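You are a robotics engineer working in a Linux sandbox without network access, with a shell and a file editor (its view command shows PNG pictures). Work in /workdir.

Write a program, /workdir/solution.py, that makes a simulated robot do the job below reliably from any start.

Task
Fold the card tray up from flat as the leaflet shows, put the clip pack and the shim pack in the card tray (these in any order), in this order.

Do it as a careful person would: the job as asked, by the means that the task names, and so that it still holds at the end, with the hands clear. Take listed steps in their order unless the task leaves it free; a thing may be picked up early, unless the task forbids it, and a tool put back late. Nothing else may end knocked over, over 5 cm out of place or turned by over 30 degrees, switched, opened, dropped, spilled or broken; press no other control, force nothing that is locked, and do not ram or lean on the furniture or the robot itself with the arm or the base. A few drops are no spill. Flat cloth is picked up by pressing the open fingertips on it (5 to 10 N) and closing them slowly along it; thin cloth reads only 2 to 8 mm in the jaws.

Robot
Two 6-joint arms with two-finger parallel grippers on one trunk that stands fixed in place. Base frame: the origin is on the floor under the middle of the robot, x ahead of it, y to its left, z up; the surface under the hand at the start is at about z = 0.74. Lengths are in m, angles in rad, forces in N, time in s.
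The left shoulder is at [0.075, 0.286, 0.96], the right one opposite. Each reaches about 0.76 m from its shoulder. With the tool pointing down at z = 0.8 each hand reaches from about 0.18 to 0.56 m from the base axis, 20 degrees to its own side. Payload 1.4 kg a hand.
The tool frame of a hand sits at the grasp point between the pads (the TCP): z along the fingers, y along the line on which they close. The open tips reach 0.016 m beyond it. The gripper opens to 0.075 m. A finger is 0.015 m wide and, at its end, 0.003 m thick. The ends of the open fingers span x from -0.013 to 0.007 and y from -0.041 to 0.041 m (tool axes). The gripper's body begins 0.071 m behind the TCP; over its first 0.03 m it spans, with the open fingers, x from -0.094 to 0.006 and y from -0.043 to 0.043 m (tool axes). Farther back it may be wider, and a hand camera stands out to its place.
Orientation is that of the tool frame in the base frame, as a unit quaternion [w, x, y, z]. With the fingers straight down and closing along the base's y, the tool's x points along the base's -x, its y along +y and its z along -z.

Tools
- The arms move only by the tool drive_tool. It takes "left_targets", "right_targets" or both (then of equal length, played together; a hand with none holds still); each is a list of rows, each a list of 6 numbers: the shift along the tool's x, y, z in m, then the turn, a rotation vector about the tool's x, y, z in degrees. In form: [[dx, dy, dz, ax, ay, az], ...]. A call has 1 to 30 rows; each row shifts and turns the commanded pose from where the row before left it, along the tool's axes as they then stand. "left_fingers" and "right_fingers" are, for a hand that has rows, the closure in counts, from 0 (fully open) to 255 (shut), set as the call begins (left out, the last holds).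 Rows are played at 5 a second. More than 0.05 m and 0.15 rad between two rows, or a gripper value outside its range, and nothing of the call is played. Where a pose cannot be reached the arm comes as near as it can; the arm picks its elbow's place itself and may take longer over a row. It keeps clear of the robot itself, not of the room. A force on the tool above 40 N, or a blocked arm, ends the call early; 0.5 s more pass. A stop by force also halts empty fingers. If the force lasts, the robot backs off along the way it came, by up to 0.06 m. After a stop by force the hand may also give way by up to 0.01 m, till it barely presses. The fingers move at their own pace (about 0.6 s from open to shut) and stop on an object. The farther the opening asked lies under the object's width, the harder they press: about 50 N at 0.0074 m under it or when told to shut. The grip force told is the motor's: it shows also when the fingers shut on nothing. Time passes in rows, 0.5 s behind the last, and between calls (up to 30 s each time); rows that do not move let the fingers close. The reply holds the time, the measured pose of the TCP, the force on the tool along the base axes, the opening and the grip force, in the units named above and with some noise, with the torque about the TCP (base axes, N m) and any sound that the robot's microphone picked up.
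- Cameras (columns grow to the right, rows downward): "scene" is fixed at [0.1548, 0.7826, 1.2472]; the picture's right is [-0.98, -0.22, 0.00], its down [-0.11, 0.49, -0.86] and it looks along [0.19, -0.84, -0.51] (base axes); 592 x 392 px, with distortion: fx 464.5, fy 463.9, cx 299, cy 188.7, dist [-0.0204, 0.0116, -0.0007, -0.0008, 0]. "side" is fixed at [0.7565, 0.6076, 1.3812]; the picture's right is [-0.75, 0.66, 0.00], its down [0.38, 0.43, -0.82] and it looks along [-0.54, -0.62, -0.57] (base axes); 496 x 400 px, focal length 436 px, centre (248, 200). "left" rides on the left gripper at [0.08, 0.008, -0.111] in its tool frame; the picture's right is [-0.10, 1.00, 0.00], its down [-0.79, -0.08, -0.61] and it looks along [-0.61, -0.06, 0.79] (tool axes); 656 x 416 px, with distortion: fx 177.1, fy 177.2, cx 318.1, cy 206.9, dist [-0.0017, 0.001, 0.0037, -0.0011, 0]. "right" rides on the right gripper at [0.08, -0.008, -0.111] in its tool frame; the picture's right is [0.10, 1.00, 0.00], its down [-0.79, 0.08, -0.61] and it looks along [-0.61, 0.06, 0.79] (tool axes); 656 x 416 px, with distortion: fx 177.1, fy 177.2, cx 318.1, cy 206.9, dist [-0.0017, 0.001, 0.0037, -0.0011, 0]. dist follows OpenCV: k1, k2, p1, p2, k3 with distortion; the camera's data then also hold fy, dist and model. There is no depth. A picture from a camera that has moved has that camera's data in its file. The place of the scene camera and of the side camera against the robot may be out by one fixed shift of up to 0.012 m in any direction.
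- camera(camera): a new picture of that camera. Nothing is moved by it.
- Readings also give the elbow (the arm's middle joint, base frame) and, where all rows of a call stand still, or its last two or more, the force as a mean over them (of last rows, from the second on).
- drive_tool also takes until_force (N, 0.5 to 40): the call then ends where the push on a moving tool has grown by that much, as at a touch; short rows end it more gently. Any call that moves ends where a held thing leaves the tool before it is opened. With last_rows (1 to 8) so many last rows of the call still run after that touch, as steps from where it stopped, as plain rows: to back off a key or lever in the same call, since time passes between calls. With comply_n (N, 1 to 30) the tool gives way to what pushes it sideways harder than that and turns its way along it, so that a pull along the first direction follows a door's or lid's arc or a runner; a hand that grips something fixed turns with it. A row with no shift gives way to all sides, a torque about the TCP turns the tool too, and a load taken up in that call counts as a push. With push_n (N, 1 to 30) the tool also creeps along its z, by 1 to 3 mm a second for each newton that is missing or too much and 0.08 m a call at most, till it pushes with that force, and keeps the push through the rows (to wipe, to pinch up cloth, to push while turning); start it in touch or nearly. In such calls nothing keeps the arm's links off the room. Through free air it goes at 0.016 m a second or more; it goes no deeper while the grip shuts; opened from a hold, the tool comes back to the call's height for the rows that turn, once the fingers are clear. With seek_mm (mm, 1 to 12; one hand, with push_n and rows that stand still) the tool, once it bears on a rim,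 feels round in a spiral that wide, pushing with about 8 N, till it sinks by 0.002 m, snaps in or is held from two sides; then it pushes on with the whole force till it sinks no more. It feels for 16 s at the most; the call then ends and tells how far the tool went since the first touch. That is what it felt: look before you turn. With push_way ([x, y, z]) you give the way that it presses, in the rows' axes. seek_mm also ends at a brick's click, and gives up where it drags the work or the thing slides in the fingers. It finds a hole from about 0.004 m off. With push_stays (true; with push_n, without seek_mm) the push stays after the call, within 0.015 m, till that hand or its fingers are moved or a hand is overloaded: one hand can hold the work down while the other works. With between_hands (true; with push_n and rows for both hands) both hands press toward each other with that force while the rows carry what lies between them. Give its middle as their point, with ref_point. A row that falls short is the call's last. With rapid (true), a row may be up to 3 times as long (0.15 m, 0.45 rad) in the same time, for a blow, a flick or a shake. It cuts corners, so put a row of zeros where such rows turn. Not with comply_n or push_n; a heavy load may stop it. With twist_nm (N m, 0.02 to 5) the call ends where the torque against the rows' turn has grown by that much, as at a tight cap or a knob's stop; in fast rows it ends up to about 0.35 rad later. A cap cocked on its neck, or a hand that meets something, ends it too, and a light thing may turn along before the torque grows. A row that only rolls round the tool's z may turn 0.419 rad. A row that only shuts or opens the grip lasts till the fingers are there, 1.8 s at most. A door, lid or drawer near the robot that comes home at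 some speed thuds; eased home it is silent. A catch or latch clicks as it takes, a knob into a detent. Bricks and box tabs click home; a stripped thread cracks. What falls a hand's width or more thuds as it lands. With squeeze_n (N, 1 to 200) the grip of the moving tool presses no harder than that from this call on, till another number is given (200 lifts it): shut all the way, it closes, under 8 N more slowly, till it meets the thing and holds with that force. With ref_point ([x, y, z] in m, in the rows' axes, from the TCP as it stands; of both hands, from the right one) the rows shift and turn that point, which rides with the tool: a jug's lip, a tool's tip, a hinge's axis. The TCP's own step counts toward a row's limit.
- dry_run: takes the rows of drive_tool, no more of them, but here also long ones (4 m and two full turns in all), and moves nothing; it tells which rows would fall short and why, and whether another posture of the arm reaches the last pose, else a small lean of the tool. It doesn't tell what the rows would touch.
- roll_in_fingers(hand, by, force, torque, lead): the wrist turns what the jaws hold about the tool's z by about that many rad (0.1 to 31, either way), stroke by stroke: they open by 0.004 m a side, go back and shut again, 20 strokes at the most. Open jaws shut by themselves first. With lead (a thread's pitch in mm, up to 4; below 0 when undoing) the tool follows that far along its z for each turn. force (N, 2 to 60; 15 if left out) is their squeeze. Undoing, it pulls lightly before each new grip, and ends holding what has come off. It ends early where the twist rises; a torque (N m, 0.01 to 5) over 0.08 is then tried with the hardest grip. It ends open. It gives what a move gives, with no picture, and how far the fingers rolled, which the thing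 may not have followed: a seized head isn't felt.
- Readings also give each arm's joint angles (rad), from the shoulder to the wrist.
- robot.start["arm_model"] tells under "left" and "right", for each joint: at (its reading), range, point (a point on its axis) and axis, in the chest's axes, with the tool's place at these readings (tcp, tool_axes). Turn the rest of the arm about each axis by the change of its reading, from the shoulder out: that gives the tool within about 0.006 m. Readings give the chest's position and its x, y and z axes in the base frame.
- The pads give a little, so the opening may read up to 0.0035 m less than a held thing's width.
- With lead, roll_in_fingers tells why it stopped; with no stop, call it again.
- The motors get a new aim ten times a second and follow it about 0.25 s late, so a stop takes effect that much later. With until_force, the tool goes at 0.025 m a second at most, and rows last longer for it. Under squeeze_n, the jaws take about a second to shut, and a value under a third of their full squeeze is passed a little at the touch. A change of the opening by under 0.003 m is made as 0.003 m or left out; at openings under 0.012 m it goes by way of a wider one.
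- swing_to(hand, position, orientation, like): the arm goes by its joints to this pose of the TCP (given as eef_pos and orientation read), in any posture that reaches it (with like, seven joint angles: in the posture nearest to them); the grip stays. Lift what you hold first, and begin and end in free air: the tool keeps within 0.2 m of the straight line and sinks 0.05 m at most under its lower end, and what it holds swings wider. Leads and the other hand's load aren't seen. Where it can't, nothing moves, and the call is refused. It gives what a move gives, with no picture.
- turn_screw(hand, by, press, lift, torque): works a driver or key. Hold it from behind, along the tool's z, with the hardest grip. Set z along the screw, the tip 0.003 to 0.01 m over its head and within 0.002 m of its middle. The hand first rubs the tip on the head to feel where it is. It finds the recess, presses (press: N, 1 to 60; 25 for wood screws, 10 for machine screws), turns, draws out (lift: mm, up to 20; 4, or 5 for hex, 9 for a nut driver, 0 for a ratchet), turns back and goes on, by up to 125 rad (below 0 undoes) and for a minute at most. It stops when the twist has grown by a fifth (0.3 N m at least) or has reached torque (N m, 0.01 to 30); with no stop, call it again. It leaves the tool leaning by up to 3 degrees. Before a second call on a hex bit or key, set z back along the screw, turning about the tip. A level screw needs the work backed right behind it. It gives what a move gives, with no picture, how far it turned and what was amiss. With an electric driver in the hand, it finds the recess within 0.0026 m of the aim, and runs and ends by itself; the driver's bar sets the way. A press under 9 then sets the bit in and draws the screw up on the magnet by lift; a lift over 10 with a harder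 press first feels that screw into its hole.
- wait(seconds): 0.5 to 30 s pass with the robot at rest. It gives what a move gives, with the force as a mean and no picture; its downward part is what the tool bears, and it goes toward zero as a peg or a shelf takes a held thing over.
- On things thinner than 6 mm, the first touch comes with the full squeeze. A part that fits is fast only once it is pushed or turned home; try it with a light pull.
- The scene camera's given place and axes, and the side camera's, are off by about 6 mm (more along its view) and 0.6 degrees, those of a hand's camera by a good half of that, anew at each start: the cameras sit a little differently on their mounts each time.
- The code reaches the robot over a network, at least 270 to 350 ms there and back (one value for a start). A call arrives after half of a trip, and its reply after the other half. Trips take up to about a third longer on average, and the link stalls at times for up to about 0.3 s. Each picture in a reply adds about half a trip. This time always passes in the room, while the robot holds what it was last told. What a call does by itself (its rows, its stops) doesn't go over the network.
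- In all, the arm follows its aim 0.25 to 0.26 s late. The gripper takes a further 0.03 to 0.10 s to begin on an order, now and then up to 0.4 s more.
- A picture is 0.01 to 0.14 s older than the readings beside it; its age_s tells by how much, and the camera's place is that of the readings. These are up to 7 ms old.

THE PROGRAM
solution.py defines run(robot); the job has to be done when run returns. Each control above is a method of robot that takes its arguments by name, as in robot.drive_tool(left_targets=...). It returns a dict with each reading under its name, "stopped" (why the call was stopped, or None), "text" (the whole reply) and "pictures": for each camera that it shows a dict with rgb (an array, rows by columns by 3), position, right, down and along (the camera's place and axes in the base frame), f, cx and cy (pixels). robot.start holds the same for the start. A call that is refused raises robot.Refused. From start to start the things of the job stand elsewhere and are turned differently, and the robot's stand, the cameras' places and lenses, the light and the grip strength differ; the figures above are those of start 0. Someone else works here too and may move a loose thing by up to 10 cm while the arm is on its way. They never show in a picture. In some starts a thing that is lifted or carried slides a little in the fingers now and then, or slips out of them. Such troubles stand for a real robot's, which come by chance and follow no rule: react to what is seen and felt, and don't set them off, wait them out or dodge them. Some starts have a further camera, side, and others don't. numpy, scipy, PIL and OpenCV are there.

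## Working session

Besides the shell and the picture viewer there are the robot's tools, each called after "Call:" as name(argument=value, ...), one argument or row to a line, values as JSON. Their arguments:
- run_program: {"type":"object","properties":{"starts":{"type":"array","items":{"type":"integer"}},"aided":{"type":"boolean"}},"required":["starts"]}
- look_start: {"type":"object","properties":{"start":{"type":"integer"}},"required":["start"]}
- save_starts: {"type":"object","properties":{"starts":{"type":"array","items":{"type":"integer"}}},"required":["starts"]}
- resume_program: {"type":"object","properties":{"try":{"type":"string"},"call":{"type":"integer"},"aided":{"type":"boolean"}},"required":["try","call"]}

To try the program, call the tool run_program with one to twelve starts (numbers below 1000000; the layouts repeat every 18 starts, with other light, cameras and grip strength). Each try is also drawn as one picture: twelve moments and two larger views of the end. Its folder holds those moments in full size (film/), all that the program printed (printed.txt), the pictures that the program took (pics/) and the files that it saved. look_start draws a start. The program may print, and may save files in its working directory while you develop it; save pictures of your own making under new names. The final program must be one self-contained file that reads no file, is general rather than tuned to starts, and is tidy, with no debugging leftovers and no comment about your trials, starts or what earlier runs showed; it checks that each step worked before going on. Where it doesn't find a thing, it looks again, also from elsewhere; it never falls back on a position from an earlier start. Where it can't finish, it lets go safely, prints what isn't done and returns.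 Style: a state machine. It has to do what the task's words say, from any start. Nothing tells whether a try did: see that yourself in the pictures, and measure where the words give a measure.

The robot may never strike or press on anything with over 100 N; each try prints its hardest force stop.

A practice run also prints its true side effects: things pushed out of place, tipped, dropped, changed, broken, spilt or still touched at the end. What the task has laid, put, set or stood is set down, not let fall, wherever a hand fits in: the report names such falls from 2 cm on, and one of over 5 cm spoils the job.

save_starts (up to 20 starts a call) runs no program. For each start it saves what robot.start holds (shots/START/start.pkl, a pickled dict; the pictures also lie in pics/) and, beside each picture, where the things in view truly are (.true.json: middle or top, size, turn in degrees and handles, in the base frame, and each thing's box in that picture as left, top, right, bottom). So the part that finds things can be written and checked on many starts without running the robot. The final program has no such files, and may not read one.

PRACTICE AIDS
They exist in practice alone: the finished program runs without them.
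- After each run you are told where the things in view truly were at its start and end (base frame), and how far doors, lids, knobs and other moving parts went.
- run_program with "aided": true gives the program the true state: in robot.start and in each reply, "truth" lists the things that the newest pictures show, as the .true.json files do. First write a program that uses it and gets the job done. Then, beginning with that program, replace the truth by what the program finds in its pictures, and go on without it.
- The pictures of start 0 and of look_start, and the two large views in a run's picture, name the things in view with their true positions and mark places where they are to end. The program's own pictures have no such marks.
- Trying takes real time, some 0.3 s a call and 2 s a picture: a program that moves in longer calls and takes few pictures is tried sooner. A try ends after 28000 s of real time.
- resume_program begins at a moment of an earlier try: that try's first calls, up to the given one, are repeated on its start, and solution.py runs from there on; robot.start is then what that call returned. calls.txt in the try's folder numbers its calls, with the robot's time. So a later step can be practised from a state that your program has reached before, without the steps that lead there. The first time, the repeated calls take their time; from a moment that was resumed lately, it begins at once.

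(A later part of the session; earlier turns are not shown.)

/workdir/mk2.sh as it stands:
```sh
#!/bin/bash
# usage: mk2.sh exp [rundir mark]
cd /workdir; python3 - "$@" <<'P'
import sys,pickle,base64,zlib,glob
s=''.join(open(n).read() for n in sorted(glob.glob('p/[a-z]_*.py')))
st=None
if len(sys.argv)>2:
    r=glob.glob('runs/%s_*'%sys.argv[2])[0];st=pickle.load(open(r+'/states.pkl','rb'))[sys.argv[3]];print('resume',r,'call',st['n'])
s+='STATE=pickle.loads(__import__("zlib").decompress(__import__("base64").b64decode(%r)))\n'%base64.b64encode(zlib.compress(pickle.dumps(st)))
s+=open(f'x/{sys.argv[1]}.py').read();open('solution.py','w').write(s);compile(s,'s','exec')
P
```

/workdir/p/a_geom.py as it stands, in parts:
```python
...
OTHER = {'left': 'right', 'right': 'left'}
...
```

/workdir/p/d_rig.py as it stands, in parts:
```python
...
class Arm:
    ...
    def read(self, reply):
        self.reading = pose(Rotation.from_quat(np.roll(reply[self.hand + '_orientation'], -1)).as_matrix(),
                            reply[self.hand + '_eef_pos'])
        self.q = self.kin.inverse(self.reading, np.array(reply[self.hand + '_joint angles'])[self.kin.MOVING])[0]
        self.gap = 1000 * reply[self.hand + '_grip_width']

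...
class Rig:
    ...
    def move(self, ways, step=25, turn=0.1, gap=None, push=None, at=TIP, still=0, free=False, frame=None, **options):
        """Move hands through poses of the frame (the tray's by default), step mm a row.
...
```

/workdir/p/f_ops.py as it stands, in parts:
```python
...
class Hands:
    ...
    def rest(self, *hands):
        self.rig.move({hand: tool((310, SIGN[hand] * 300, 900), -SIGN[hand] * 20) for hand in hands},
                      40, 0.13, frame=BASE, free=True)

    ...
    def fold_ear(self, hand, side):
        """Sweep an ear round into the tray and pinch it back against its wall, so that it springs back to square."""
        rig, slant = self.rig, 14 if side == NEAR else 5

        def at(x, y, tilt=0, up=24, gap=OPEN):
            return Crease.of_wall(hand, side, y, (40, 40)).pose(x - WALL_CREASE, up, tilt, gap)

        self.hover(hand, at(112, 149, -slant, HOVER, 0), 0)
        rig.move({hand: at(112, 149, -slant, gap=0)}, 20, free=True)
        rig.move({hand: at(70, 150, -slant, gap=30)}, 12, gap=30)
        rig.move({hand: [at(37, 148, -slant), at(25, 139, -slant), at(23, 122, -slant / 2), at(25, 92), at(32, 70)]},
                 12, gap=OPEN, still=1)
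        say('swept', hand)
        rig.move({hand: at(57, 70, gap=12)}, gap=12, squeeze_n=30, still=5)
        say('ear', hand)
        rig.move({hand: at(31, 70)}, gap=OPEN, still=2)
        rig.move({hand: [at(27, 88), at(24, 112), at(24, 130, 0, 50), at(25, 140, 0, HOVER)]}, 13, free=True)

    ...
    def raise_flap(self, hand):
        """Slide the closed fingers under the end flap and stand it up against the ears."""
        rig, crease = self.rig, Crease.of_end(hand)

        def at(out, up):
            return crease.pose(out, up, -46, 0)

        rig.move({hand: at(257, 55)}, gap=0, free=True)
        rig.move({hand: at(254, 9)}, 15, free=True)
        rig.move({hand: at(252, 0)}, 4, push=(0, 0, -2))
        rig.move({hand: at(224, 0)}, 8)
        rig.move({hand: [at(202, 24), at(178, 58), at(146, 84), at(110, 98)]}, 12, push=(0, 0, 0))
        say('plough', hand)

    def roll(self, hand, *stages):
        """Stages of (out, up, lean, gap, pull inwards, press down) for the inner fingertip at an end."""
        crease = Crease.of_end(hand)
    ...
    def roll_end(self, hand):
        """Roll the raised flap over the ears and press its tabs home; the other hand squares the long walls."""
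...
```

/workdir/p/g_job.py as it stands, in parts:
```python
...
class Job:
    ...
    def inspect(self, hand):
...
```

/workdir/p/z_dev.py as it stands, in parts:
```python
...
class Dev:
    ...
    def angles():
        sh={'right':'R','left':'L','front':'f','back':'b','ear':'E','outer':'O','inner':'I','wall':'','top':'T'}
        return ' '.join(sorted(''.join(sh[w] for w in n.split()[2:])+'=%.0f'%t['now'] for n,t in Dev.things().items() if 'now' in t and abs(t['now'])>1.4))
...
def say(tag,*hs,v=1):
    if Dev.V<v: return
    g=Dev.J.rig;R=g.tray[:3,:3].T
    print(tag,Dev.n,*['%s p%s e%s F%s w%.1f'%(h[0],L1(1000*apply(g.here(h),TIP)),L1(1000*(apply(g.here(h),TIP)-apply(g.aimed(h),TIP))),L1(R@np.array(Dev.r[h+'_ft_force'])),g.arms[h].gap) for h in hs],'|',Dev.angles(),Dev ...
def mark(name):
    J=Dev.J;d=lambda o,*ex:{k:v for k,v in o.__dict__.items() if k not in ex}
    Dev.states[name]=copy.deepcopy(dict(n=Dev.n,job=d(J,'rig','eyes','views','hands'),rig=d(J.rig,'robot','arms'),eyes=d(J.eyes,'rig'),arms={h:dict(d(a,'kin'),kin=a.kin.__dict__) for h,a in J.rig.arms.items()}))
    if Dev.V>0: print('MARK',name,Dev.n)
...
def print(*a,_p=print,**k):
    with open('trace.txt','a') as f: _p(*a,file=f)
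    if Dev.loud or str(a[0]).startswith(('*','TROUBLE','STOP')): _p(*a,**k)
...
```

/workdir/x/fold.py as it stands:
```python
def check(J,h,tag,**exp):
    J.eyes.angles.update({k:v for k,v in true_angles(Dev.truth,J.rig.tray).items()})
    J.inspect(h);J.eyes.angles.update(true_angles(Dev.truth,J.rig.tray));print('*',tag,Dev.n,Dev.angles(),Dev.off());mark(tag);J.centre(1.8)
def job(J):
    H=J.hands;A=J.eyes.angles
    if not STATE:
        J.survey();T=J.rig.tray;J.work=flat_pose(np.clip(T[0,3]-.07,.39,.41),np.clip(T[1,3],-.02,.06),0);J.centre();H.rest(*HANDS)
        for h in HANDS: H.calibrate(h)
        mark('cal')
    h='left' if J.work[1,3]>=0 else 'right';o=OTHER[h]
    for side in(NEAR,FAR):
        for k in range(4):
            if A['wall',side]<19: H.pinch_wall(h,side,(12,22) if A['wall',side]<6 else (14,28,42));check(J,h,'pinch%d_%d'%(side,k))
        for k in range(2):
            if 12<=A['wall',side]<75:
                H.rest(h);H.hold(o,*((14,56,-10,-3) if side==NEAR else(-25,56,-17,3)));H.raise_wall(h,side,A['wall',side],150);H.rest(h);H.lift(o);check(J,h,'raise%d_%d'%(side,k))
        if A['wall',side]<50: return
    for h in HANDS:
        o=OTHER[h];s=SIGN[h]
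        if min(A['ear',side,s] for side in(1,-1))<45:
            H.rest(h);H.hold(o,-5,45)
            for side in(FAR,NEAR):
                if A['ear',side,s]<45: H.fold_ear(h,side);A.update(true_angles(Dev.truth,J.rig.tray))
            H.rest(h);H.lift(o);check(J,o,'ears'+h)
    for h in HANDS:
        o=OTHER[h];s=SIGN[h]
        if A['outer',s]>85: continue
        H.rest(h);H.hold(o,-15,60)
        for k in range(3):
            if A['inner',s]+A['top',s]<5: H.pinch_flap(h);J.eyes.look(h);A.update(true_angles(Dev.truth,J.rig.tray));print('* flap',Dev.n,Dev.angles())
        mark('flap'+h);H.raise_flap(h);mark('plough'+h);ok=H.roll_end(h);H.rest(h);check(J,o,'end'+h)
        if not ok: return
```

```bash
cd /workdir && cat runs/066*/trace.txt | cut -c1-200
```

```text
look r 175 ok q0.96 s2 tip (-1 1 -0) tray(423 -12 -2) off(-5 -11 -2)
look l 181 ok q0.62 s10 tip (-7 1 -2) tray(423 -12 -2) off(2 -10 -2)
swept 185 l p(62 73 24) e(-8 6 -2) F(-7 2 0) w75.0 | LbE=127 LfE=-4 RbE=-2 RfE=-4 b=77 f=82 tray(423 -12 -2) off(2 -10 -2)
ear 186 l p(57 72 19) e(-6 5 -8) F(5 -0 0) w34.6 | LbE=144 LfE=-4 RbE=-2 RfE=-4 b=78 f=82 tray(423 -12 -2) off(2 -10 -2)
look l 190 ok q0.62 s17 tip (9 3 1) tray(423 -12 -2) off(-2 -11 -2)
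swept 194 l p(-69 71 26) e(1 4 -1) F(-1 1 2) w74.9 | LbE=78 LfE=133 RbE=-2 RfE=-4 b=80 f=78 tray(424 -13 -2) off(-3 -10 -2)
ear 195 l p(-61 69 26) e(2 2 -1) F(-4 -0 1) w30.2 | LbE=78 LfE=149 RbE=-2 RfE=-4 b=80 f=80 tray(424 -13 -2) off(-3 -10 -2)
look r 203 ok q0.97 s0 tip (1 1 0) tray(424 -12 -2) off(-3 -13 -2)
* earsleft 203 LbE=78 LfE=80 RbE=-2 RfE=-4 b=80 f=80 tray(424 -12 -2) off(-3 -13 -2)
MARK earsleft 203
look l 206 ok q0.92 s4 tip (-1 0 -1) tray(424 -12 -2) off(-3 -13 -2)
look r 212 ok q0.72 s2 tip (-5 -0 -1) tray(424 -12 -2) off(-2 -15 -1)
swept 216 r p(69 -69 27) e(-0 -2 0) F(-3 -2 2) w75.0 | LbE=78 LfE=80 RbE=133 RfE=-4 b=76 f=80 tray(424 -12 -2) off(-2 -15 -1)
ear 217 r p(60 -71 19) e(-3 -4 -8) F(5 -0 -0) w35.4 | LbE=78 LfE=80 RbE=143 RfE=-4 b=78 f=80 tray(424 -12 -2) off(-2 -15 -1)
look r 221 ok q0.73 s19 tip (4 -3 -0) tray(424 -12 -2) off(-4 -13 -2)
swept 225 r p(-68 -67 27) e(1 0 -0) F(-2 -3 1) w74.6 | LbE=78 LfE=80 RbE=77 RfE=135 b=77 f=79 tray(424 -13 -2) off(-4 -12 -2)
ear 226 r p(-59 -65 28) e(4 2 2) F(-3 -2 2) w34.8 | LbE=78 LfE=80 RbE=77 RfE=146 b=77 f=79 tray(424 -13 -2) off(-4 -12 -2)
look l 234 ok q0.94 s0 tip (-1 1 -0) tray(424 -13 -2) off(-3 -13 -2)
* earsright 234 LbE=78 LfE=80 RbE=77 RfE=79 b=77 f=79 tray(424 -13 -2) off(-3 -13 -2)
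MARK earsright 234
look r 237 ok q0.96 s4 tip (-1 1 -0) tray(424 -13 -2) off(-2 -12 -2)
look l 243 ok q0.92 s2 tip (2 -2 1) tray(424 -13 -2) off(-4 -10 -2)
pinch 249 l p(-4 204 -3) e(2 7 -0) F(1 -0 23) w66.0 | LbE=78 LfE=80 RbE=77 RfE=79 b=77 f=79 tray(424 -12 -2) off(-4 -11 -2)
lift 252 l p(-3 201 12) e(3 2 -2) F(-5 4 22) w62.8 | LI=22 LT=7 LbE=78 LfE=80 RbE=77 RfE=79 b=77 f=79 tray(424 -13 -3) off(-4 -10 -1)
look l 256 ok q0.92 s1 tip (-0 1 -0) tray(424 -13 -3) off(-4 -11 -1)
* flap 256 LI=8 LbE=78 LfE=80 RbE=77 RfE=79 b=77 f=79
MARK flapleft 256
plough 261 l p(-7 119 91) e(-1 9 -7) F(5 2 -2) w0.0 | LI=16 LO=76 LT=6 LbE=86 LfE=86 RbE=77 RfE=79 b=77 f=78 tray(424 -13 -3) off(-4 -11 -1)
MARK ploughleft 261
r1 264 l p(-6 84 67) e(-0 -3 -1) F(-7 3 1) w59.9 | LI=26 LO=94 LT=41 LbE=106 LfE=107 RbE=77 RfE=79 b=77 f=78 tray(424 -13 -3) off(-4 -11 -1)
look r 268 ok q0.87 s1 tip (-1 4 -0) tray(424 -17 -3) off(-4 -11 -1)
grip 271 r p(-63 -63 25) e(3 -1 1) F(-4 -3 1) w2.1 | LI=25 LO=90 LT=46 LbE=95 LfE=92 RbE=77 RfE=79 b=77 f=92 tray(425 -19 -3) off(-5 -9 -1)
look r 275 ok q0.80 s2 tip (-4 3 -0) tray(426 -19 -3) off(-3 -12 -2)
grip 278 r p(68 -60 27) e(0 2 3) F(-6 -3 2) w2.1 | LI=24 LO=90 LT=47 LbE=90 LfE=90 RbE=77 RfE=79 b=90 f=88 tray(426 -20 -3) off(-3 -11 -2)
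MARK grippedleft 279
r2 283 l p(-5 90 15) e(1 -3 -9) F(3 -0 5) w36.4 | LI=49 LO=90 LT=99 LbE=90 LfE=90 RbE=77 RfE=79 b=90 f=86 tray(426 -21 -3) off(-3 -10 -2)
shut 284 l p(-5 104 14) e(1 -0 -5) F(6 -4 4) w8.5 | LI=103 LO=90 LT=77 LbE=90 LfE=90 RbE=77 RfE=79 b=90 f=84 tray(426 -21 -3) off(-3 -10 -2)
slide 286 l p(-5 104 13) e(1 -2 -3) F(2 -1 10) w9.2 | LI=102 LO=90 LT=79 LbE=90 LfE=90 RbE=77 RfE=79 b=90 f=84 tray(426 -21 -3) off(-3 -10 -2)
  ! 287 heard: click, click
slide 287 l p(-5 104 13) e(1 -2 1) F(-0 0 14) w9.4 | LI=100 LO=90 LT=80 LbE=90 LfE=90 RbE=77 RfE=79 b=90 f=87 tray(426 -21 -3) off(-3 -10 -2)
look r 296 ok q0.97 s1 tip (-0 2 -0) tray(426 -20 -3) off(-3 -12 -2)
* endleft 296 LI=99 LO=90 LT=80 LbE=90 LfE=90 RbE=77 RfE=79 b=90 f=88 tray(426 -20 -3) off(-3 -12 -2)
MARK endleft 296
look l 299 ok q0.91 s1 tip (0 0 -0) tray(426 -20 -3) off(-3 -12 -2)
look r 305 ok q0.86 s1 tip (3 -2 0) tray(425 -17 -4) off(-4 -13 -1)
pinch 311 r p(-8 -201 -5) e(-2 -4 -2) F(3 1 18) w73.1 | LI=99 LO=90 LT=80 LbE=90 LfE=90 RbE=77 RfE=79 b=90 f=88 tray(425 -17 -4) off(-4 -13 -1)
lift 314 r p(-7 -201 12) e(-1 -6 -3) F(1 -1 19) w62.5 | LI=99 LO=90 LT=80 LbE=90 LfE=90 RI=21 RT=11 RbE=78 RfE=79 b=90 f=88 tray(425 -17 -4) off(-4 -13 -1)
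look r 318 ok q0.86 s1 tip (-0 1 -0) tray(425 -17 -4) off(-3 -13 -1)
* flap 318 LI=99 LO=90 LT=80 LbE=90 LfE=90 RI=10 RbE=77 RfE=79 b=90 f=88
MARK flapright 318
plough 323 r p(-6 -116 95) e(-0 -6 -3) F(2 -2 -3) w0.0 | LI=99 LO=90 LT=80 LbE=90 LfE=90 RI=20 RO=74 RT=11 RbE=88 RfE=88 b=87 f=87 tray(425 -17 -4) off(-3 -13 -1)
MARK ploughright 323
r1 326 r p(-6 -85 66) e(-0 2 -2) F(-4 -4 3) w59.9 | LI=99 LO=90 LT=80 LbE=90 LfE=90 RI=31 RO=90 RT=42 RbE=90 RfE=90 b=87 f=87 tray(425 -17 -4) off(-3 -13 -1)
look l 330 ok q0.85 s2 tip (1 -4 -0) tray(426 -14 -4) off(-5 -11 -1)
grip 333 l p(-63 62 23) e(3 -0 -1) F(-5 3 1) w2.1 | LI=99 LO=90 LT=80 LbE=90 LfE=90 RI=28 RO=90 RT=45 RbE=90 RfE=90 b=88 f=91 tray(427 -15 -4) TILT1 off(-6 -10 -1)
look l 337 ok q0.82 s0 tip (-3 -1 -0) tray(428 -14 -4) off(-2 -10 -1)
grip 340 l p(67 63 22) e(-0 1 -2) F(-9 4 0) w2.1 | LI=99 LO=90 LT=80 LbE=90 LfE=90 RI=27 RO=90 RT=45 RbE=90 RfE=90 b=89 f=91 tray(428 -14 -4) off(-2 -10 -1)
MARK grippedright 341
r2 345 r p(-7 -93 20) e(-1 0 -4) F(-1 1 5) w35.2 | LI=99 LO=90 LT=80 LbE=90 LfE=90 RI=47 RO=90 RT=100 RbE=90 RfE=90 b=89 f=91 tray(428 -13 -4) off(-2 -11 -1)
shut 346 r p(-7 -105 19) e(-1 -1 0) F(3 4 4) w8.5 | LI=99 LO=90 LT=80 LbE=90 LfE=90 RI=110 RO=90 RT=70 RbE=90 RfE=90 b=89 f=91 tray(428 -13 -4) off(-2 -11 -1)
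slide 348 r p(-7 -105 17) e(-1 0 1) F(1 1 11) w9.4 | LI=99 LO=90 LT=80 LbE=90 LfE=90 RI=104 RO=90 RT=77 RbE=90 RfE=90 b=89 f=91 tray(428 -13 -4) off(-2 -11 -1)
  ! 349 heard: click, click
slide 349 r p(-7 -105 8) e(-1 0 -4) F(0 1 11) w9.7 | LI=99 LO=90 LT=80 LbE=90 LfE=90 RI=100 RO=90 RT=81 RbE=90 RfE=90 b=89 f=91 tray(428 -13 -4) off(-2 -11 -1)
look l 358 ok q0.94 s3 tip (1 -4 -0) tray(430 -9 -2) off(-4 -11 -2)
* endright 358 LI=99 LO=90 LT=81 LbE=90 LfE=90 RI=99 RO=90 RT=80 RbE=90 RfE=90 b=89 f=91 tray(430 -9 -2) off(-4 -11 -2)
MARK endright 358
MARK end 358
cpu 8
```

```bash
cd /workdir && python3 - <<'E'
s=open('p/f_ops.py').read()
s=s.replace('''        rig.move({hand: at(224, 0)}, 8)
        rig.move({hand: [at(202, 24), at(178, 58), at(146, 84), at(110, 98)]}, 12, push=(0, 0, 0))
''','''        rig.move({hand: at(224, 0)}, 8)
        say('p0', hand)
        for o in ((200, 4), (178, 6), (160, 14), (146, 32), (130, 62), (118, 86), (108, 98)):
            rig.move({hand: at(*o)}, 10, push=(0, 0, 0))
            say('p', hand)
''')
s=s.replace("gap=12, squeeze_n=30, still=5)","gap=12, squeeze_n=14, still=5)")
open('p/f_ops.py','w').write(s)
open('x/t.py','w').write('''def job(J):
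    H=J.hands;h='right';H.raise_flap(h);mark('plough'+h);ok=H.roll_end(h);H.rest(h);J.inspect('left');print('*',Dev.angles())
''')
E
./mk2.sh t 065 flapright
```

```text
resume runs/065_start16 call 302
```

Call:
resume_program(
  try="065_start16",
  call=302,
  aided=true,
)

```text
start 16: the program ran to its end; ended at 718 s after 46 calls; force stops 0; side effects: none; picture: runs/067_start16/film.png
truly, at the start (base frame, m): card tray middle [0.491, -0.005, 0.741], turned -88.0 degrees; clip pack middle [0.378, 0.345, 0.753], turned -70.0 degrees; card tray inside top [0.495, -0.005, 0.743], turned -88.0 degrees; shim pack middle [0.518, -0.352, 0.751], turned 29.0 degrees; card tray right front ear middle [0.398, -0.142, 0.741], turned to 0.0 degrees (shut 90.0, open 0.0); card tray front wall middle [0.393, -0.007, 0.741], turned to 0.0 degrees (shut 90.0, open 0.0); card tray left front ear middle [0.391, 0.127, 0.741], turned to 0.0 degrees (shut 90.0, open 0.0); card tray right outer wall middle [0.495, -0.145, 0.741], turned to 0.0 degrees (shut 90.0, open 0.0); card tray right wall top middle [0.496, -0.18, 0.741], turned to 0.0 degrees (shut 90.0, open 0.0); card tray right inner wall middle [0.497, -0.214, 0.741], turned to 0.0 degrees (shut 90.0, open 0.0); card tray left outer wall middle [0.487, 0.135, 0.741], turned to 0.0 degrees (shut 90.0, open 0.0); card tray left wall top middle [0.486, 0.17, 0.741], turned to 0.0 degrees (shut 90.0, open 0.0); card tray left inner wall middle [0.485, 0.204, 0.741], turned to 0.0 degrees (shut 90.0, open 0.0); card tray right back ear middle [0.591, -0.137, 0.741], turned to 0.0 degrees (shut 90.0, open 0.0); card tray back wall middle [0.589, -0.002, 0.741], turned to 0.0 degrees (shut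 90.0, open 0.0); card tray left back ear middle [0.584, 0.133, 0.741], turned to 0.0 degrees (shut 90.0, open 0.0)
truly, at the end (base frame, m): card tray middle [0.431, 0.01, 0.741], turned -90.0 degrees; clip pack middle [0.378, 0.345, 0.753], turned -70.0 degrees; card tray inside top [0.435, 0.01, 0.743], turned -90.0 degrees; shim pack middle [0.518, -0.352, 0.751], turned 29.0 degrees; card tray left wall top middle [0.432, 0.115, 0.805], turned to 80.3 degrees (shut 90.0, open 0.0); card tray left inner wall middle [0.432, 0.111, 0.775], turned to 98.9 degrees (shut 90.0, open 0.0); card tray left outer wall middle [0.432, 0.118, 0.773], turned to 89.6 degrees (shut 90.0, open 0.0); card tray left front ear middle [0.396, 0.115, 0.771], turned to 89.6 degrees (shut 90.0, open 0.0); card tray left back ear middle [0.469, 0.115, 0.772], turned to 89.6 degrees (shut 90.0, open 0.0); card tray front wall middle [0.365, 0.01, 0.773], turned to 90.8 degrees (shut 90.0, open 0.0); card tray back wall middle [0.498, 0.009, 0.773], turned to 89.4 degrees (shut 90.0, open 0.0); card tray right wall top middle [0.43, -0.095, 0.805], turned to 80.4 degrees (shut 90.0, open 0.0); card tray right inner wall middle [0.43, -0.091, 0.775], turned to 98.9 degrees (shut 90.0, open 0.0); card tray right front ear middle [0.394, -0.095, 0.771], turned to 89.6 degrees (shut 90.0, open 0.0); card tray right outer wall middle [0.43, -0.099, 0.773], turned to 89.6 degrees (shut 90.0, open 0.0); card tray right back ear middle [0.467, -0.096, 0.772], turned to 89.6 degrees (shut 90.0, open 0.0)
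truly, parts that move: card tray right front ear turns from 90 (shut) to 0 (open) degrees: 0 at the start, -3.6 to 141.6 on the way, 89.6 at the end; card tray front wall turns from 90 (shut) to 0 (open) degrees: 0 at the start, 0 to 92 on the way, 90.8 at the end; card tray left front ear turns from 90 (shut) to 0 (open) degrees: 0 at the start, -3.6 to 140.7 on the way, 89.6 at the end; card tray right outer wall turns from 90 (shut) to 0 (open) degrees: 0 at the start, -0.1 to 90.4 on the way, 89.6 at the end; card tray right wall top turns from 90 (shut) to 0 (open) degrees: 0 at the start, -0.1 to 99.7 on the way, 80.4 at the end; card tray right inner wall turns from 90 (shut) to 0 (open) degrees: 0 at the start, -0.2 to 109.9 on the way, 98.9 at the end; card tray left outer wall turns from 90 (shut) to 0 (open) degrees: 0 at the start, -0.1 to 95 on the way, 89.6 at the end; card tray left wall top turns from 90 (shut) to 0 (open) degrees: 0 at the start, 0 to 99.4 on the way, 80.3 at the end
* LI=99 LO=90 LT=80 LbE=90 LfE=90 RI=99 RO=90 RT=80 RbE=90 RfE=90 b=89 f=91
```

```bash
cd /workdir && cat runs/067*/trace.txt | sed 's/LI=99 LO=90 LT=80 LbE=90 LfE=90//' | cut -c1-200
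```

```text
p0 306 r p(-4 -234 -2) e(2 -10 -2) F(4 -4 -1) w0.0 |  RI=9 RbE=77 RfE=75 b=89 f=88 tray(421 -18 -3) off(-4 -14 -2)
p 307 r p(-3 -227 -2) e(3 -27 -6) F(3 -12 -0) w0.0 |  RI=10 RbE=77 RfE=75 b=89 f=88 tray(421 -18 -3) off(-4 -14 -2)
p 308 r p(3 -220 -2) e(9 -42 -8) F(3 -18 3) w0.0 |  RI=10 RbE=77 RfE=75 b=89 f=88 tray(423 -12 -2) off(-6 -20 -3)
p 309 r p(12 -207 -2) e(18 -47 -16) F(5 -17 2) w0.0 |  RI=11 RbE=77 RfE=75 b=89 f=88 tray(426 1 0) off(-9 -33 -5)
p 310 r p(-2 -156 27) e(4 -10 -5) F(4 -2 -2) w0.0 |  RI=31 RO=17 RT=17 RbE=77 RfE=75 b=89 f=88 tray(426 2 0) off(-9 -34 -5)
p 311 r p(-3 -141 53) e(3 -11 -9) F(0 -2 -3) w0.0 |  RI=16 RO=42 RT=8 RbE=83 RfE=83 b=87 f=86 tray(426 2 0) off(-9 -34 -5)
p 312 r p(-5 -127 77) e(1 -9 -9) F(-0 -1 -4) w0.0 |  RI=16 RO=57 RT=8 RbE=86 RfE=86 b=87 f=87 tray(426 2 0) off(-9 -34 -5)
p 313 r p(-4 -117 90) e(2 -9 -8) F(-0 -2 -2) w0.0 |  RI=16 RO=64 RT=8 RbE=87 RfE=87 b=87 f=87 tray(426 2 0) off(-9 -34 -5)
plough 313 r p(-4 -117 90) e(2 -9 -8) F(-0 -2 -2) w0.0 |  RI=16 RO=64 RT=8 RbE=87 RfE=87 b=87 f=87 tray(426 2 0) off(-9 -34 -5)
MARK ploughright 313
r1 316 r p(-6 -85 68) e(-0 2 1) F(-4 -4 3) w59.9 |  RI=31 RO=90 RT=28 RbE=90 RfE=90 b=87 f=87 tray(426 2 0) off(-9 -34 -5)
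look l 320 ok q0.89 s7 tip (-1 -21 -0) tray(426 5 0) off(-3 -13 -2)
grip 323 l p(-63 63 24) e(3 1 0) F(-7 3 1) w2.2 |  RI=29 RO=90 RT=31 RbE=90 RfE=90 b=88 f=91 tray(428 6 -1) TILT1 off(-5 -14 -1)
look l 327 ok q0.81 s6 tip (-5 -4 -0) tray(429 8 -1) off(-1 -11 -1)
grip 330 l p(68 60 26) e(0 -2 2) F(-8 4 1) w2.1 |  RI=26 RO=90 RT=29 RbE=90 RfE=90 b=89 f=91 tray(431 8 -1) off(-3 -11 -1)
MARK grippedright 331
r2 335 r p(-8 -93 17) e(-2 0 -7) F(-1 1 4) w36.1 |  RI=48 RO=90 RT=100 RbE=90 RfE=90 b=89 f=91 tray(431 8 -1) off(-3 -11 -1)
shut 336 r p(-9 -105 16) e(-3 -1 -3) F(4 2 5) w8.5 |  RI=110 RO=90 RT=70 RbE=90 RfE=90 b=89 f=91 tray(431 9 -1) off(-3 -12 -1)
slide 338 r p(-9 -105 15) e(-3 0 -1) F(-1 0 10) w9.2 |  RI=107 RO=90 RT=73 RbE=90 RfE=90 b=89 f=91 tray(431 9 -1) off(-3 -12 -1)
  ! 339 heard: click, click
slide 339 r p(-9 -106 5) e(-3 -0 -7) F(-1 -0 11) w9.6 |  RI=100 RO=90 RT=80 RbE=90 RfE=90 b=89 f=91 tray(431 9 -1) off(-3 -12 -1)
look l 348 ok q0.83 s3 tip (1 -1 -1) tray(431 10 0) off(-3 -11 -2)
*  RI=99 RO=90 RT=80 RbE=90 RfE=90 b=89 f=91
MARK end 348
cpu 2
```

```bash
cd /workdir && python3 - <<'E'
s=open('p/f_ops.py').read()
a=s.index("        rig.move({hand: at(224, 0)}, 8)");b=s.index("        say('plough'")
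s=s[:a]+'''        rig.move({hand: at(223, 0)}, 8)
        say('p0', hand)
        rig.move({hand: [at(220, 15), at(204, 20), at(170, 22)]}, 6, push=(0, 0, 0))
        say('p1', hand)
        rig.move({hand: [at(146, 36), at(128, 64), at(116, 86), at(106, 98)]}, 10)
'''+s[b:]
open('p/f_ops.py','w').write(s)
s=open('x/fold.py').read()
s=s.replace("    J.inspect(h);J.eyes","    J.inspect(OTHER[h]);J.inspect(h);J.eyes")
s=s.replace("print('*',tag,","print('*' if tag.startswith('end') else '',tag,").replace("print('* flap'","print('flap'")
open('x/fold.py','w').write(s)
E
./mk2.sh fold
```

```text
(no output)
```

Call:
run_program(
  starts=[0,2,8,13],
  aided=true,
)

```text
start 0: the program ran to its end; ended at 849 s after 419 calls; force stops 0; side effects: none; picture: runs/068_start0/film.png
truly, at the start (base frame, m): card tray middle [0.337, -0.027, 0.741], turned 101.0 degrees; clip pack middle [0.322, 0.342, 0.753], turned 62.0 degrees; card tray inside top [0.333, -0.028, 0.743], turned 101.0 degrees; shim pack middle [0.411, -0.395, 0.751], turned 164.0 degrees; card tray right back ear middle [0.217, 0.088, 0.741], turned to 0.0 degrees (shut 90.0, open 0.0); card tray right outer wall middle [0.311, 0.11, 0.741], turned to 0.0 degrees (shut 90.0, open 0.0); card tray right wall top middle [0.305, 0.145, 0.741], turned to 0.0 degrees (shut 90.0, open 0.0); card tray right inner wall middle [0.299, 0.178, 0.741], turned to 0.0 degrees (shut 90.0, open 0.0); card tray back wall middle [0.24, -0.045, 0.741], turned to 0.0 degrees (shut 90.0, open 0.0); card tray right front ear middle [0.408, 0.123, 0.741], turned to 0.0 degrees (shut 90.0, open 0.0); card tray front wall middle [0.434, -0.009, 0.741], turned to 0.0 degrees (shut 90.0, open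 0.0); card tray left back ear middle [0.266, -0.177, 0.741], turned to 0.0 degrees (shut 90.0, open 0.0); card tray left outer wall middle [0.363, -0.165, 0.741], turned to 0.0 degrees (shut 90.0, open 0.0); card tray left inner wall middle [0.375, -0.233, 0.741], turned to 0.0 degrees (shut 90.0, open 0.0); card tray left wall top middle [0.369, -0.199, 0.741], turned to 0.0 degrees (shut 90.0, open 0.0); card tray left front ear middle [0.457, -0.142, 0.741], turned to 0.0 degrees (shut 90.0, open 0.0)
truly, at the end (base frame, m): card tray middle [0.396, -0.015, 0.741], turned 90.0 degrees; clip pack middle [0.322, 0.342, 0.753], turned 62.0 degrees; card tray inside top [0.392, -0.015, 0.743], turned 90.0 degrees; shim pack middle [0.411, -0.395, 0.751], turned 164.0 degrees; card tray right wall top middle [0.395, 0.09, 0.805], turned to 81.3 degrees (shut 90.0, open 0.0); card tray right inner wall middle [0.395, 0.086, 0.774], turned to 98.0 degrees (shut 90.0, open 0.0); card tray right outer wall middle [0.395, 0.093, 0.773], turned to 89.6 degrees (shut 90.0, open 0.0); card tray right back ear middle [0.359, 0.09, 0.771], turned to 89.6 degrees (shut 90.0, open 0.0); card tray right front ear middle [0.432, 0.09, 0.772], turned to 89.6 degrees (shut 90.0, open 0.0); card tray back wall middle [0.33, -0.016, 0.773], turned to 90.9 degrees (shut 90.0, open 0.0); card tray front wall middle [0.463, -0.015, 0.773], turned to 89.0 degrees (shut 90.0, open 0.0); card tray left wall top middle [0.396, -0.12, 0.805], turned to 80.1 degrees (shut 90.0, open 0.0); card tray left inner wall middle [0.396, -0.117, 0.775], turned to 99.1 degrees (shut 90.0, open 0.0); card tray left back ear middle [0.36, -0.121, 0.771], turned to 89.6 degrees (shut 90.0, open 0.0);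 card tray left outer wall middle [0.396, -0.124, 0.773], turned to 89.6 degrees (shut 90.0, open 0.0); card tray left front ear middle [0.433, -0.12, 0.772], turned to 89.6 degrees (shut 90.0, open 0.0)
truly, parts that move: card tray right back ear turns from 90 (shut) to 0 (open) degrees: 0 at the start, -14.2 to 138.8 on the way, 89.6 at the end; card tray right outer wall turns from 90 (shut) to 0 (open) degrees: 0 at the start, -0.1 to 94.6 on the way, 89.6 at the end; card tray right wall top turns from 90 (shut) to 0 (open) degrees: 0 at the start, 0 to 98.9 on the way, 81.3 at the end; card tray right inner wall turns from 90 (shut) to 0 (open) degrees: 0 at the start, -0.2 to 106.6 on the way, 98 at the end; card tray back wall turns from 90 (shut) to 0 (open) degrees: 0 at the start, 0 to 141.7 on the way, 90.9 at the end; card tray right front ear turns from 90 (shut) to 0 (open) degrees: 0 at the start, -14.8 to 135 on the way, 89.6 at the end; card tray front wall turns from 90 (shut) to 0 (open) degrees: 0 at the start, 0 to 142 on the way, 89 at the end; card tray left back ear turns from 90 (shut) to 0 (open) degrees: 0 at the start, -14.2 to 137.3 on the way, 89.6 at the end
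* endleft 353 LbE=74 LfE=74 RI=98 RO=90 RT=81 RbE=90 RfE=90 b=88 f=90 tray(394 -28 -2) off(-14 -2 1)
* endright 419 LI=99 LO=90 LT=80 LbE=90 LfE=90 RI=98 RO=90 RT=81 RbE=90 RfE=90 b=91 f=89 tray(396 -15 0) off(-15 -0 0)

start 2: the program ran to its end; ended at 835 s after 422 calls; force stops 0; side effects: ct tray back is still touched; ct tray left inner is still touched; picture: runs/068_start2/film.png
truly, at the start (base frame, m): card tray middle [0.532, 0.065, 0.741], turned -78.0 degrees; clip pack middle [0.59, 0.339, 0.753], turned 156.0 degrees; card tray inside top [0.536, 0.066, 0.743], turned -78.0 degrees; shim pack middle [0.522, -0.262, 0.751], turned 42.0 degrees; card tray right front ear middle [0.465, -0.087, 0.741], turned to 0.0 degrees (shut 90.0, open 0.0); card tray front wall middle [0.436, 0.045, 0.741], turned to 0.0 degrees (shut 90.0, open 0.0); card tray right outer wall middle [0.561, -0.072, 0.741], turned to 0.0 degrees (shut 90.0, open 0.0); card tray right wall top middle [0.568, -0.106, 0.741], turned to 0.0 degrees (shut 90.0, open 0.0); card tray right inner wall middle [0.575, -0.14, 0.741], turned to 0.0 degrees (shut 90.0, open 0.0); card tray left front ear middle [0.41, 0.177, 0.741], turned to 0.0 degrees (shut 90.0, open 0.0); card tray right back ear middle [0.655, -0.047, 0.741], turned to 0.0 degrees (shut 90.0, open 0.0); card tray left outer wall middle [0.503, 0.202, 0.741], turned to 0.0 degrees (shut 90.0, open 0.0); card tray left inner wall middle [0.489, 0.27, 0.741], turned to 0.0 degrees (shut 90.0, open 0.0); card tray back wall middle [0.628, 0.085, 0.741], turned to 0.0 degrees (shut 90.0, open 0.0); card tray left wall top middle [0.496, 0.236, 0.741], turned to 0.0 degrees (shut 90.0, open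 0.0)
truly, at the end (base frame, m): card tray middle [0.425, 0.055, 0.741], turned -86.0 degrees; clip pack middle [0.59, 0.339, 0.753], turned 156.0 degrees; card tray inside top [0.429, 0.055, 0.743], turned -86.0 degrees; shim pack middle [0.522, -0.262, 0.751], turned 42.0 degrees; card tray left wall top middle [0.418, 0.162, 0.808], turned to 17.2 degrees (shut 90.0, open 0.0); card tray left inner wall middle [0.42, 0.13, 0.814], turned to 66.9 degrees (shut 90.0, open 0.0); card tray left outer wall middle [0.418, 0.163, 0.773], turned to 90.4 degrees (shut 90.0, open 0.0); card tray left front ear middle [0.379, 0.157, 0.774], turned to 90.0 degrees (shut 90.0, open 0.0); card tray right back ear middle [0.483, -0.055, 0.78], turned to 73.6 degrees (shut 90.0, open 0.0); card tray left back ear middle [0.469, 0.161, 0.781], turned to 93.5 degrees (shut 90.0, open 0.0); card tray back wall middle [0.503, 0.06, 0.771], turned to 67.9 degrees (shut 90.0, open 0.0); card tray front wall middle [0.356, 0.051, 0.773], turned to 84.8 degrees (shut 90.0, open 0.0); card tray right outer wall middle [0.434, -0.085, 0.742], turned to 0.4 degrees (shut 90.0, open 0.0); card tray right front ear middle [0.392, -0.06, 0.774], turned to 74.5 degrees (shut 90.0, open 0.0); card tray right wall top middle [0.436, -0.12, 0.742], turned to 0.0 degrees (shut 90.0, open 0.0); card tray right inner wall middle [0.438, -0.154, 0.742], turned to -0.0 degrees (shut 90.0, open 0.0)
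truly, parts that move: card tray right front ear turns from 90 (shut) to 0 (open) degrees: 0 at the start, -15 to 138.4 on the way, 74.5 at the end; card tray front wall turns from 90 (shut) to 0 (open) degrees: 0 at the start, 0 to 142.1 on the way, 84.8 at the end; card tray right outer wall turns from 90 (shut) to 0 (open) degrees: 0 at the start, 0 to 2.4 on the way, 0.4 at the end; card tray right wall top turns from 90 (shut) to 0 (open) degrees: 0 at the start, 0 to 0.1 on the way, 0 at the end; card tray right inner wall turns from 90 (shut) to 0 (open) degrees: 0 at the start, 0 to 0 on the way, -0 at the end; card tray left front ear turns from 90 (shut) to 0 (open) degrees: 0 at the start, -15 to 138.1 on the way, 90 at the end; card tray right back ear turns from 90 (shut) to 0 (open) degrees: 0 at the start, -1.4 to 134.7 on the way, 73.6 at the end; card tray left outer wall turns from 90 (shut) to 0 (open) degrees: 0 at the start, -0.1 to 94.8 on the way, 90.4 at the end
STOP 422 stopped in row 4 (left hand): the arm was blocked (hand on something outside); the commanded pose is now the m
TROUBLE stopped in row 4 (left hand): the arm was blocked (hand on something outside); the commanded pose is now the measured one

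start 8: the program ran to its end; ended at 767 s after 371 calls; force stops 0; side effects: none; picture: runs/068_start8/film.png
truly, at the start (base frame, m): card tray middle [0.414, 0.068, 0.741], turned -117.0 degrees; clip pack middle [0.532, 0.338, 0.753], turned -13.0 degrees; card tray inside top [0.417, 0.066, 0.743], turned -117.0 degrees; shim pack middle [0.445, -0.287, 0.751], turned 75.0 degrees; card tray right wall top middle [0.335, -0.088, 0.741], turned to 0.0 degrees (shut 90.0, open 0.0); card tray right inner wall middle [0.319, -0.118, 0.741], turned to 0.0 degrees (shut 90.0, open 0.0); card tray right outer wall middle [0.35, -0.057, 0.741], turned to 0.0 degrees (shut 90.0, open 0.0); card tray right front ear middle [0.267, -0.008, 0.741], turned to 0.0 degrees (shut 90.0, open 0.0); card tray right back ear middle [0.439, -0.096, 0.741], turned to 0.0 degrees (shut 90.0, open 0.0); card tray front wall middle [0.326, 0.113, 0.741], turned to 0.0 degrees (shut 90.0, open 0.0); card tray back wall middle [0.501, 0.023, 0.741], turned to 0.0 degrees (shut 90.0, open 0.0); card tray left outer wall middle [0.477, 0.193, 0.741], turned to 0.0 degrees (shut 90.0, open 0.0); card tray left front ear middle [0.389, 0.232, 0.741], turned to 0.0 degrees (shut 90.0, open 0.0); card tray left back ear middle [0.561, 0.144, 0.741], turned to 0.0 degrees (shut 90.0, open 0.0); card tray left inner wall middle [0.509, 0.254, 0.741], turned to 0.0 degrees (shut 90.0, open 0.0); card tray left wall top middle [0.493, 0.224, 0.741], turned to 0.0 degrees (shut 90.0, open 0.0)
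truly, at the end (base frame, m): card tray middle [0.404, 0.063, 0.741], turned -92.0 degrees; clip pack middle [0.535, 0.34, 0.753], turned -10.0 degrees; card tray inside top [0.408, 0.063, 0.743], turned -92.0 degrees; shim pack middle [0.445, -0.287, 0.751], turned 75.0 degrees; card tray right front ear middle [0.355, -0.048, 0.778], turned to 76.3 degrees (shut 90.0, open 0.0); card tray right back ear middle [0.442, -0.05, 0.775], turned to 76.6 degrees (shut 90.0, open 0.0); card tray front wall middle [0.33, 0.065, 0.772], turned to 75.3 degrees (shut 90.0, open 0.0); card tray back wall middle [0.474, 0.061, 0.773], turned to 83.4 degrees (shut 90.0, open 0.0); card tray right outer wall middle [0.4, -0.077, 0.742], turned to 0.8 degrees (shut 90.0, open 0.0); card tray right wall top middle [0.4, -0.112, 0.742], turned to 0.0 degrees (shut 90.0, open 0.0); card tray left wall top middle [0.408, 0.213, 0.792], turned to 34.6 degrees (shut 90.0, open 0.0); card tray left inner wall middle [0.407, 0.186, 0.809], turned to 71.3 degrees (shut 90.0, open 0.0); card tray left front ear middle [0.361, 0.177, 0.778], turned to 74.5 degrees (shut 90.0, open 0.0); card tray right inner wall middle [0.399, -0.146, 0.743], turned to -0.0 degrees (shut 90.0, open 0.0); card tray left back ear middle [0.448, 0.171, 0.775], turned to 81.2 degrees (shut 90.0, open 0.0); card tray left outer wall middle [0.408, 0.192, 0.765], turned to 48.4 degrees (shut 90.0, open 0.0)
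truly, parts that move: card tray right wall top turns from 90 (shut) to 0 (open) degrees: 0 at the start, 0 to 0.1 on the way, 0 at the end; card tray right inner wall turns from 90 (shut) to 0 (open) degrees: 0 at the start, 0 to 0 on the way, -0 at the end; card tray right outer wall turns from 90 (shut) to 0 (open) degrees: 0 at the start, 0 to 1 on the way, 0.8 at the end; card tray right front ear turns from 90 (shut) to 0 (open) degrees: 0 at the start, -0.6 to 139.5 on the way, 76.3 at the end; card tray right back ear turns from 90 (shut) to 0 (open) degrees: 0 at the start, -17.8 to 137 on the way, 76.6 at the end; card tray front wall turns from 90 (shut) to 0 (open) degrees: 0 at the start, 0 to 133.7 on the way, 75.3 at the end; card tray back wall turns from 90 (shut) to 0 (open) degrees: 0 at the start, 0 to 143 on the way, 83.4 at the end; card tray left outer wall turns from 90 (shut) to 0 (open) degrees: 0 at the start, -0.1 to 91.4 on the way, 48.4 at the end
* endleft 371 LI=71 LO=48 LT=35 LbE=81 LfE=74 RbE=77 RfE=76 b=83 f=75 tray(404 63 -2) off(-15 -1 2)

start 13: the program ran to its end; ended at 753 s after 371 calls; force stops 0; side effects: none; picture: runs/068_start13/film.png
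truly, at the start (base frame, m): card tray middle [0.505, 0.031, 0.741], turned -110.0 degrees; clip pack middle [0.562, 0.328, 0.753], turned -21.0 degrees; card tray inside top [0.508, 0.029, 0.743], turned -110.0 degrees; shim pack middle [0.597, -0.29, 0.751], turned -6.0 degrees; card tray right inner wall middle [0.432, -0.166, 0.741], turned to 0.0 degrees (shut 90.0, open 0.0); card tray right wall top middle [0.444, -0.133, 0.741], turned to 0.0 degrees (shut 90.0, open 0.0); card tray left front ear middle [0.461, 0.191, 0.741], turned to 0.0 degrees (shut 90.0, open 0.0); card tray right outer wall middle [0.456, -0.101, 0.741], turned to 0.0 degrees (shut 90.0, open 0.0)
truly, at the end (base frame, m): card tray middle [0.412, 0.034, 0.741], turned -91.0 degrees; clip pack middle [0.562, 0.328, 0.753], turned -21.0 degrees; card tray inside top [0.416, 0.034, 0.743], turned -91.0 degrees; shim pack middle [0.597, -0.29, 0.751], turned -6.0 degrees; card tray right front ear middle [0.369, -0.078, 0.775], turned to 74.2 degrees (shut 90.0, open 0.0); card tray right back ear middle [0.452, -0.079, 0.775], turned to 75.8 degrees (shut 90.0, open 0.0); card tray front wall middle [0.342, 0.035, 0.773], turned to 82.5 degrees (shut 90.0, open 0.0); card tray back wall middle [0.483, 0.033, 0.773], turned to 83.1 degrees (shut 90.0, open 0.0); card tray right outer wall middle [0.41, -0.106, 0.742], turned to 0.4 degrees (shut 90.0, open 0.0); card tray right wall top middle [0.41, -0.141, 0.742], turned to 0.0 degrees (shut 90.0, open 0.0); card tray left inner wall middle [0.414, 0.153, 0.811], turned to 68.3 degrees (shut 90.0, open 0.0); card tray right inner wall middle [0.409, -0.175, 0.742], turned to -0.0 degrees (shut 90.0, open 0.0); card tray left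 front ear middle [0.373, 0.144, 0.775], turned to 81.7 degrees (shut 90.0, open 0.0); card tray left back ear middle [0.455, 0.143, 0.775], turned to 82.2 degrees (shut 90.0, open 0.0); card tray left wall top middle [0.414, 0.181, 0.795], turned to 34.4 degrees (shut 90.0, open 0.0); card tray left outer wall middle [0.414, 0.162, 0.767], turned to 52.9 degrees (shut 90.0, open 0.0)
truly, parts that move: card tray right inner wall turns from 90 (shut) to 0 (open) degrees: 0 at the start, 0 to 0 on the way, -0 at the end; card tray right wall top turns from 90 (shut) to 0 (open) degrees: 0 at the start, 0 to 0.1 on the way, 0 at the end; card tray left front ear turns from 90 (shut) to 0 (open) degrees: 0 at the start, -16.4 to 137.8 on the way, 81.7 at the end; card tray right outer wall turns from 90 (shut) to 0 (open) degrees: 0 at the start, 0 to 0.4 on the way, 0.4 at the end; card tray right front ear turns from 90 (shut) to 0 (open) degrees: 0 at the start, -16.4 to 137.7 on the way, 74.2 at the end; card tray front wall turns from 90 (shut) to 0 (open) degrees: 0 at the start, 0 to 142.4 on the way, 82.5 at the end; card tray left inner wall turns from 90 (shut) to 0 (open) degrees: 0 at the start, 0 to 122.8 on the way, 68.3 at the end; card tray left wall top turns from 90 (shut) to 0 (open) degrees: 0 at the start, 0 to 60.7 on the way, 34.4 at the end
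* endleft 371 LI=68 LO=53 LT=34 LbE=82 LfE=82 RbE=76 RfE=74 b=83 f=82 tray(412 34 -1) off(-0 -0 -0)
```

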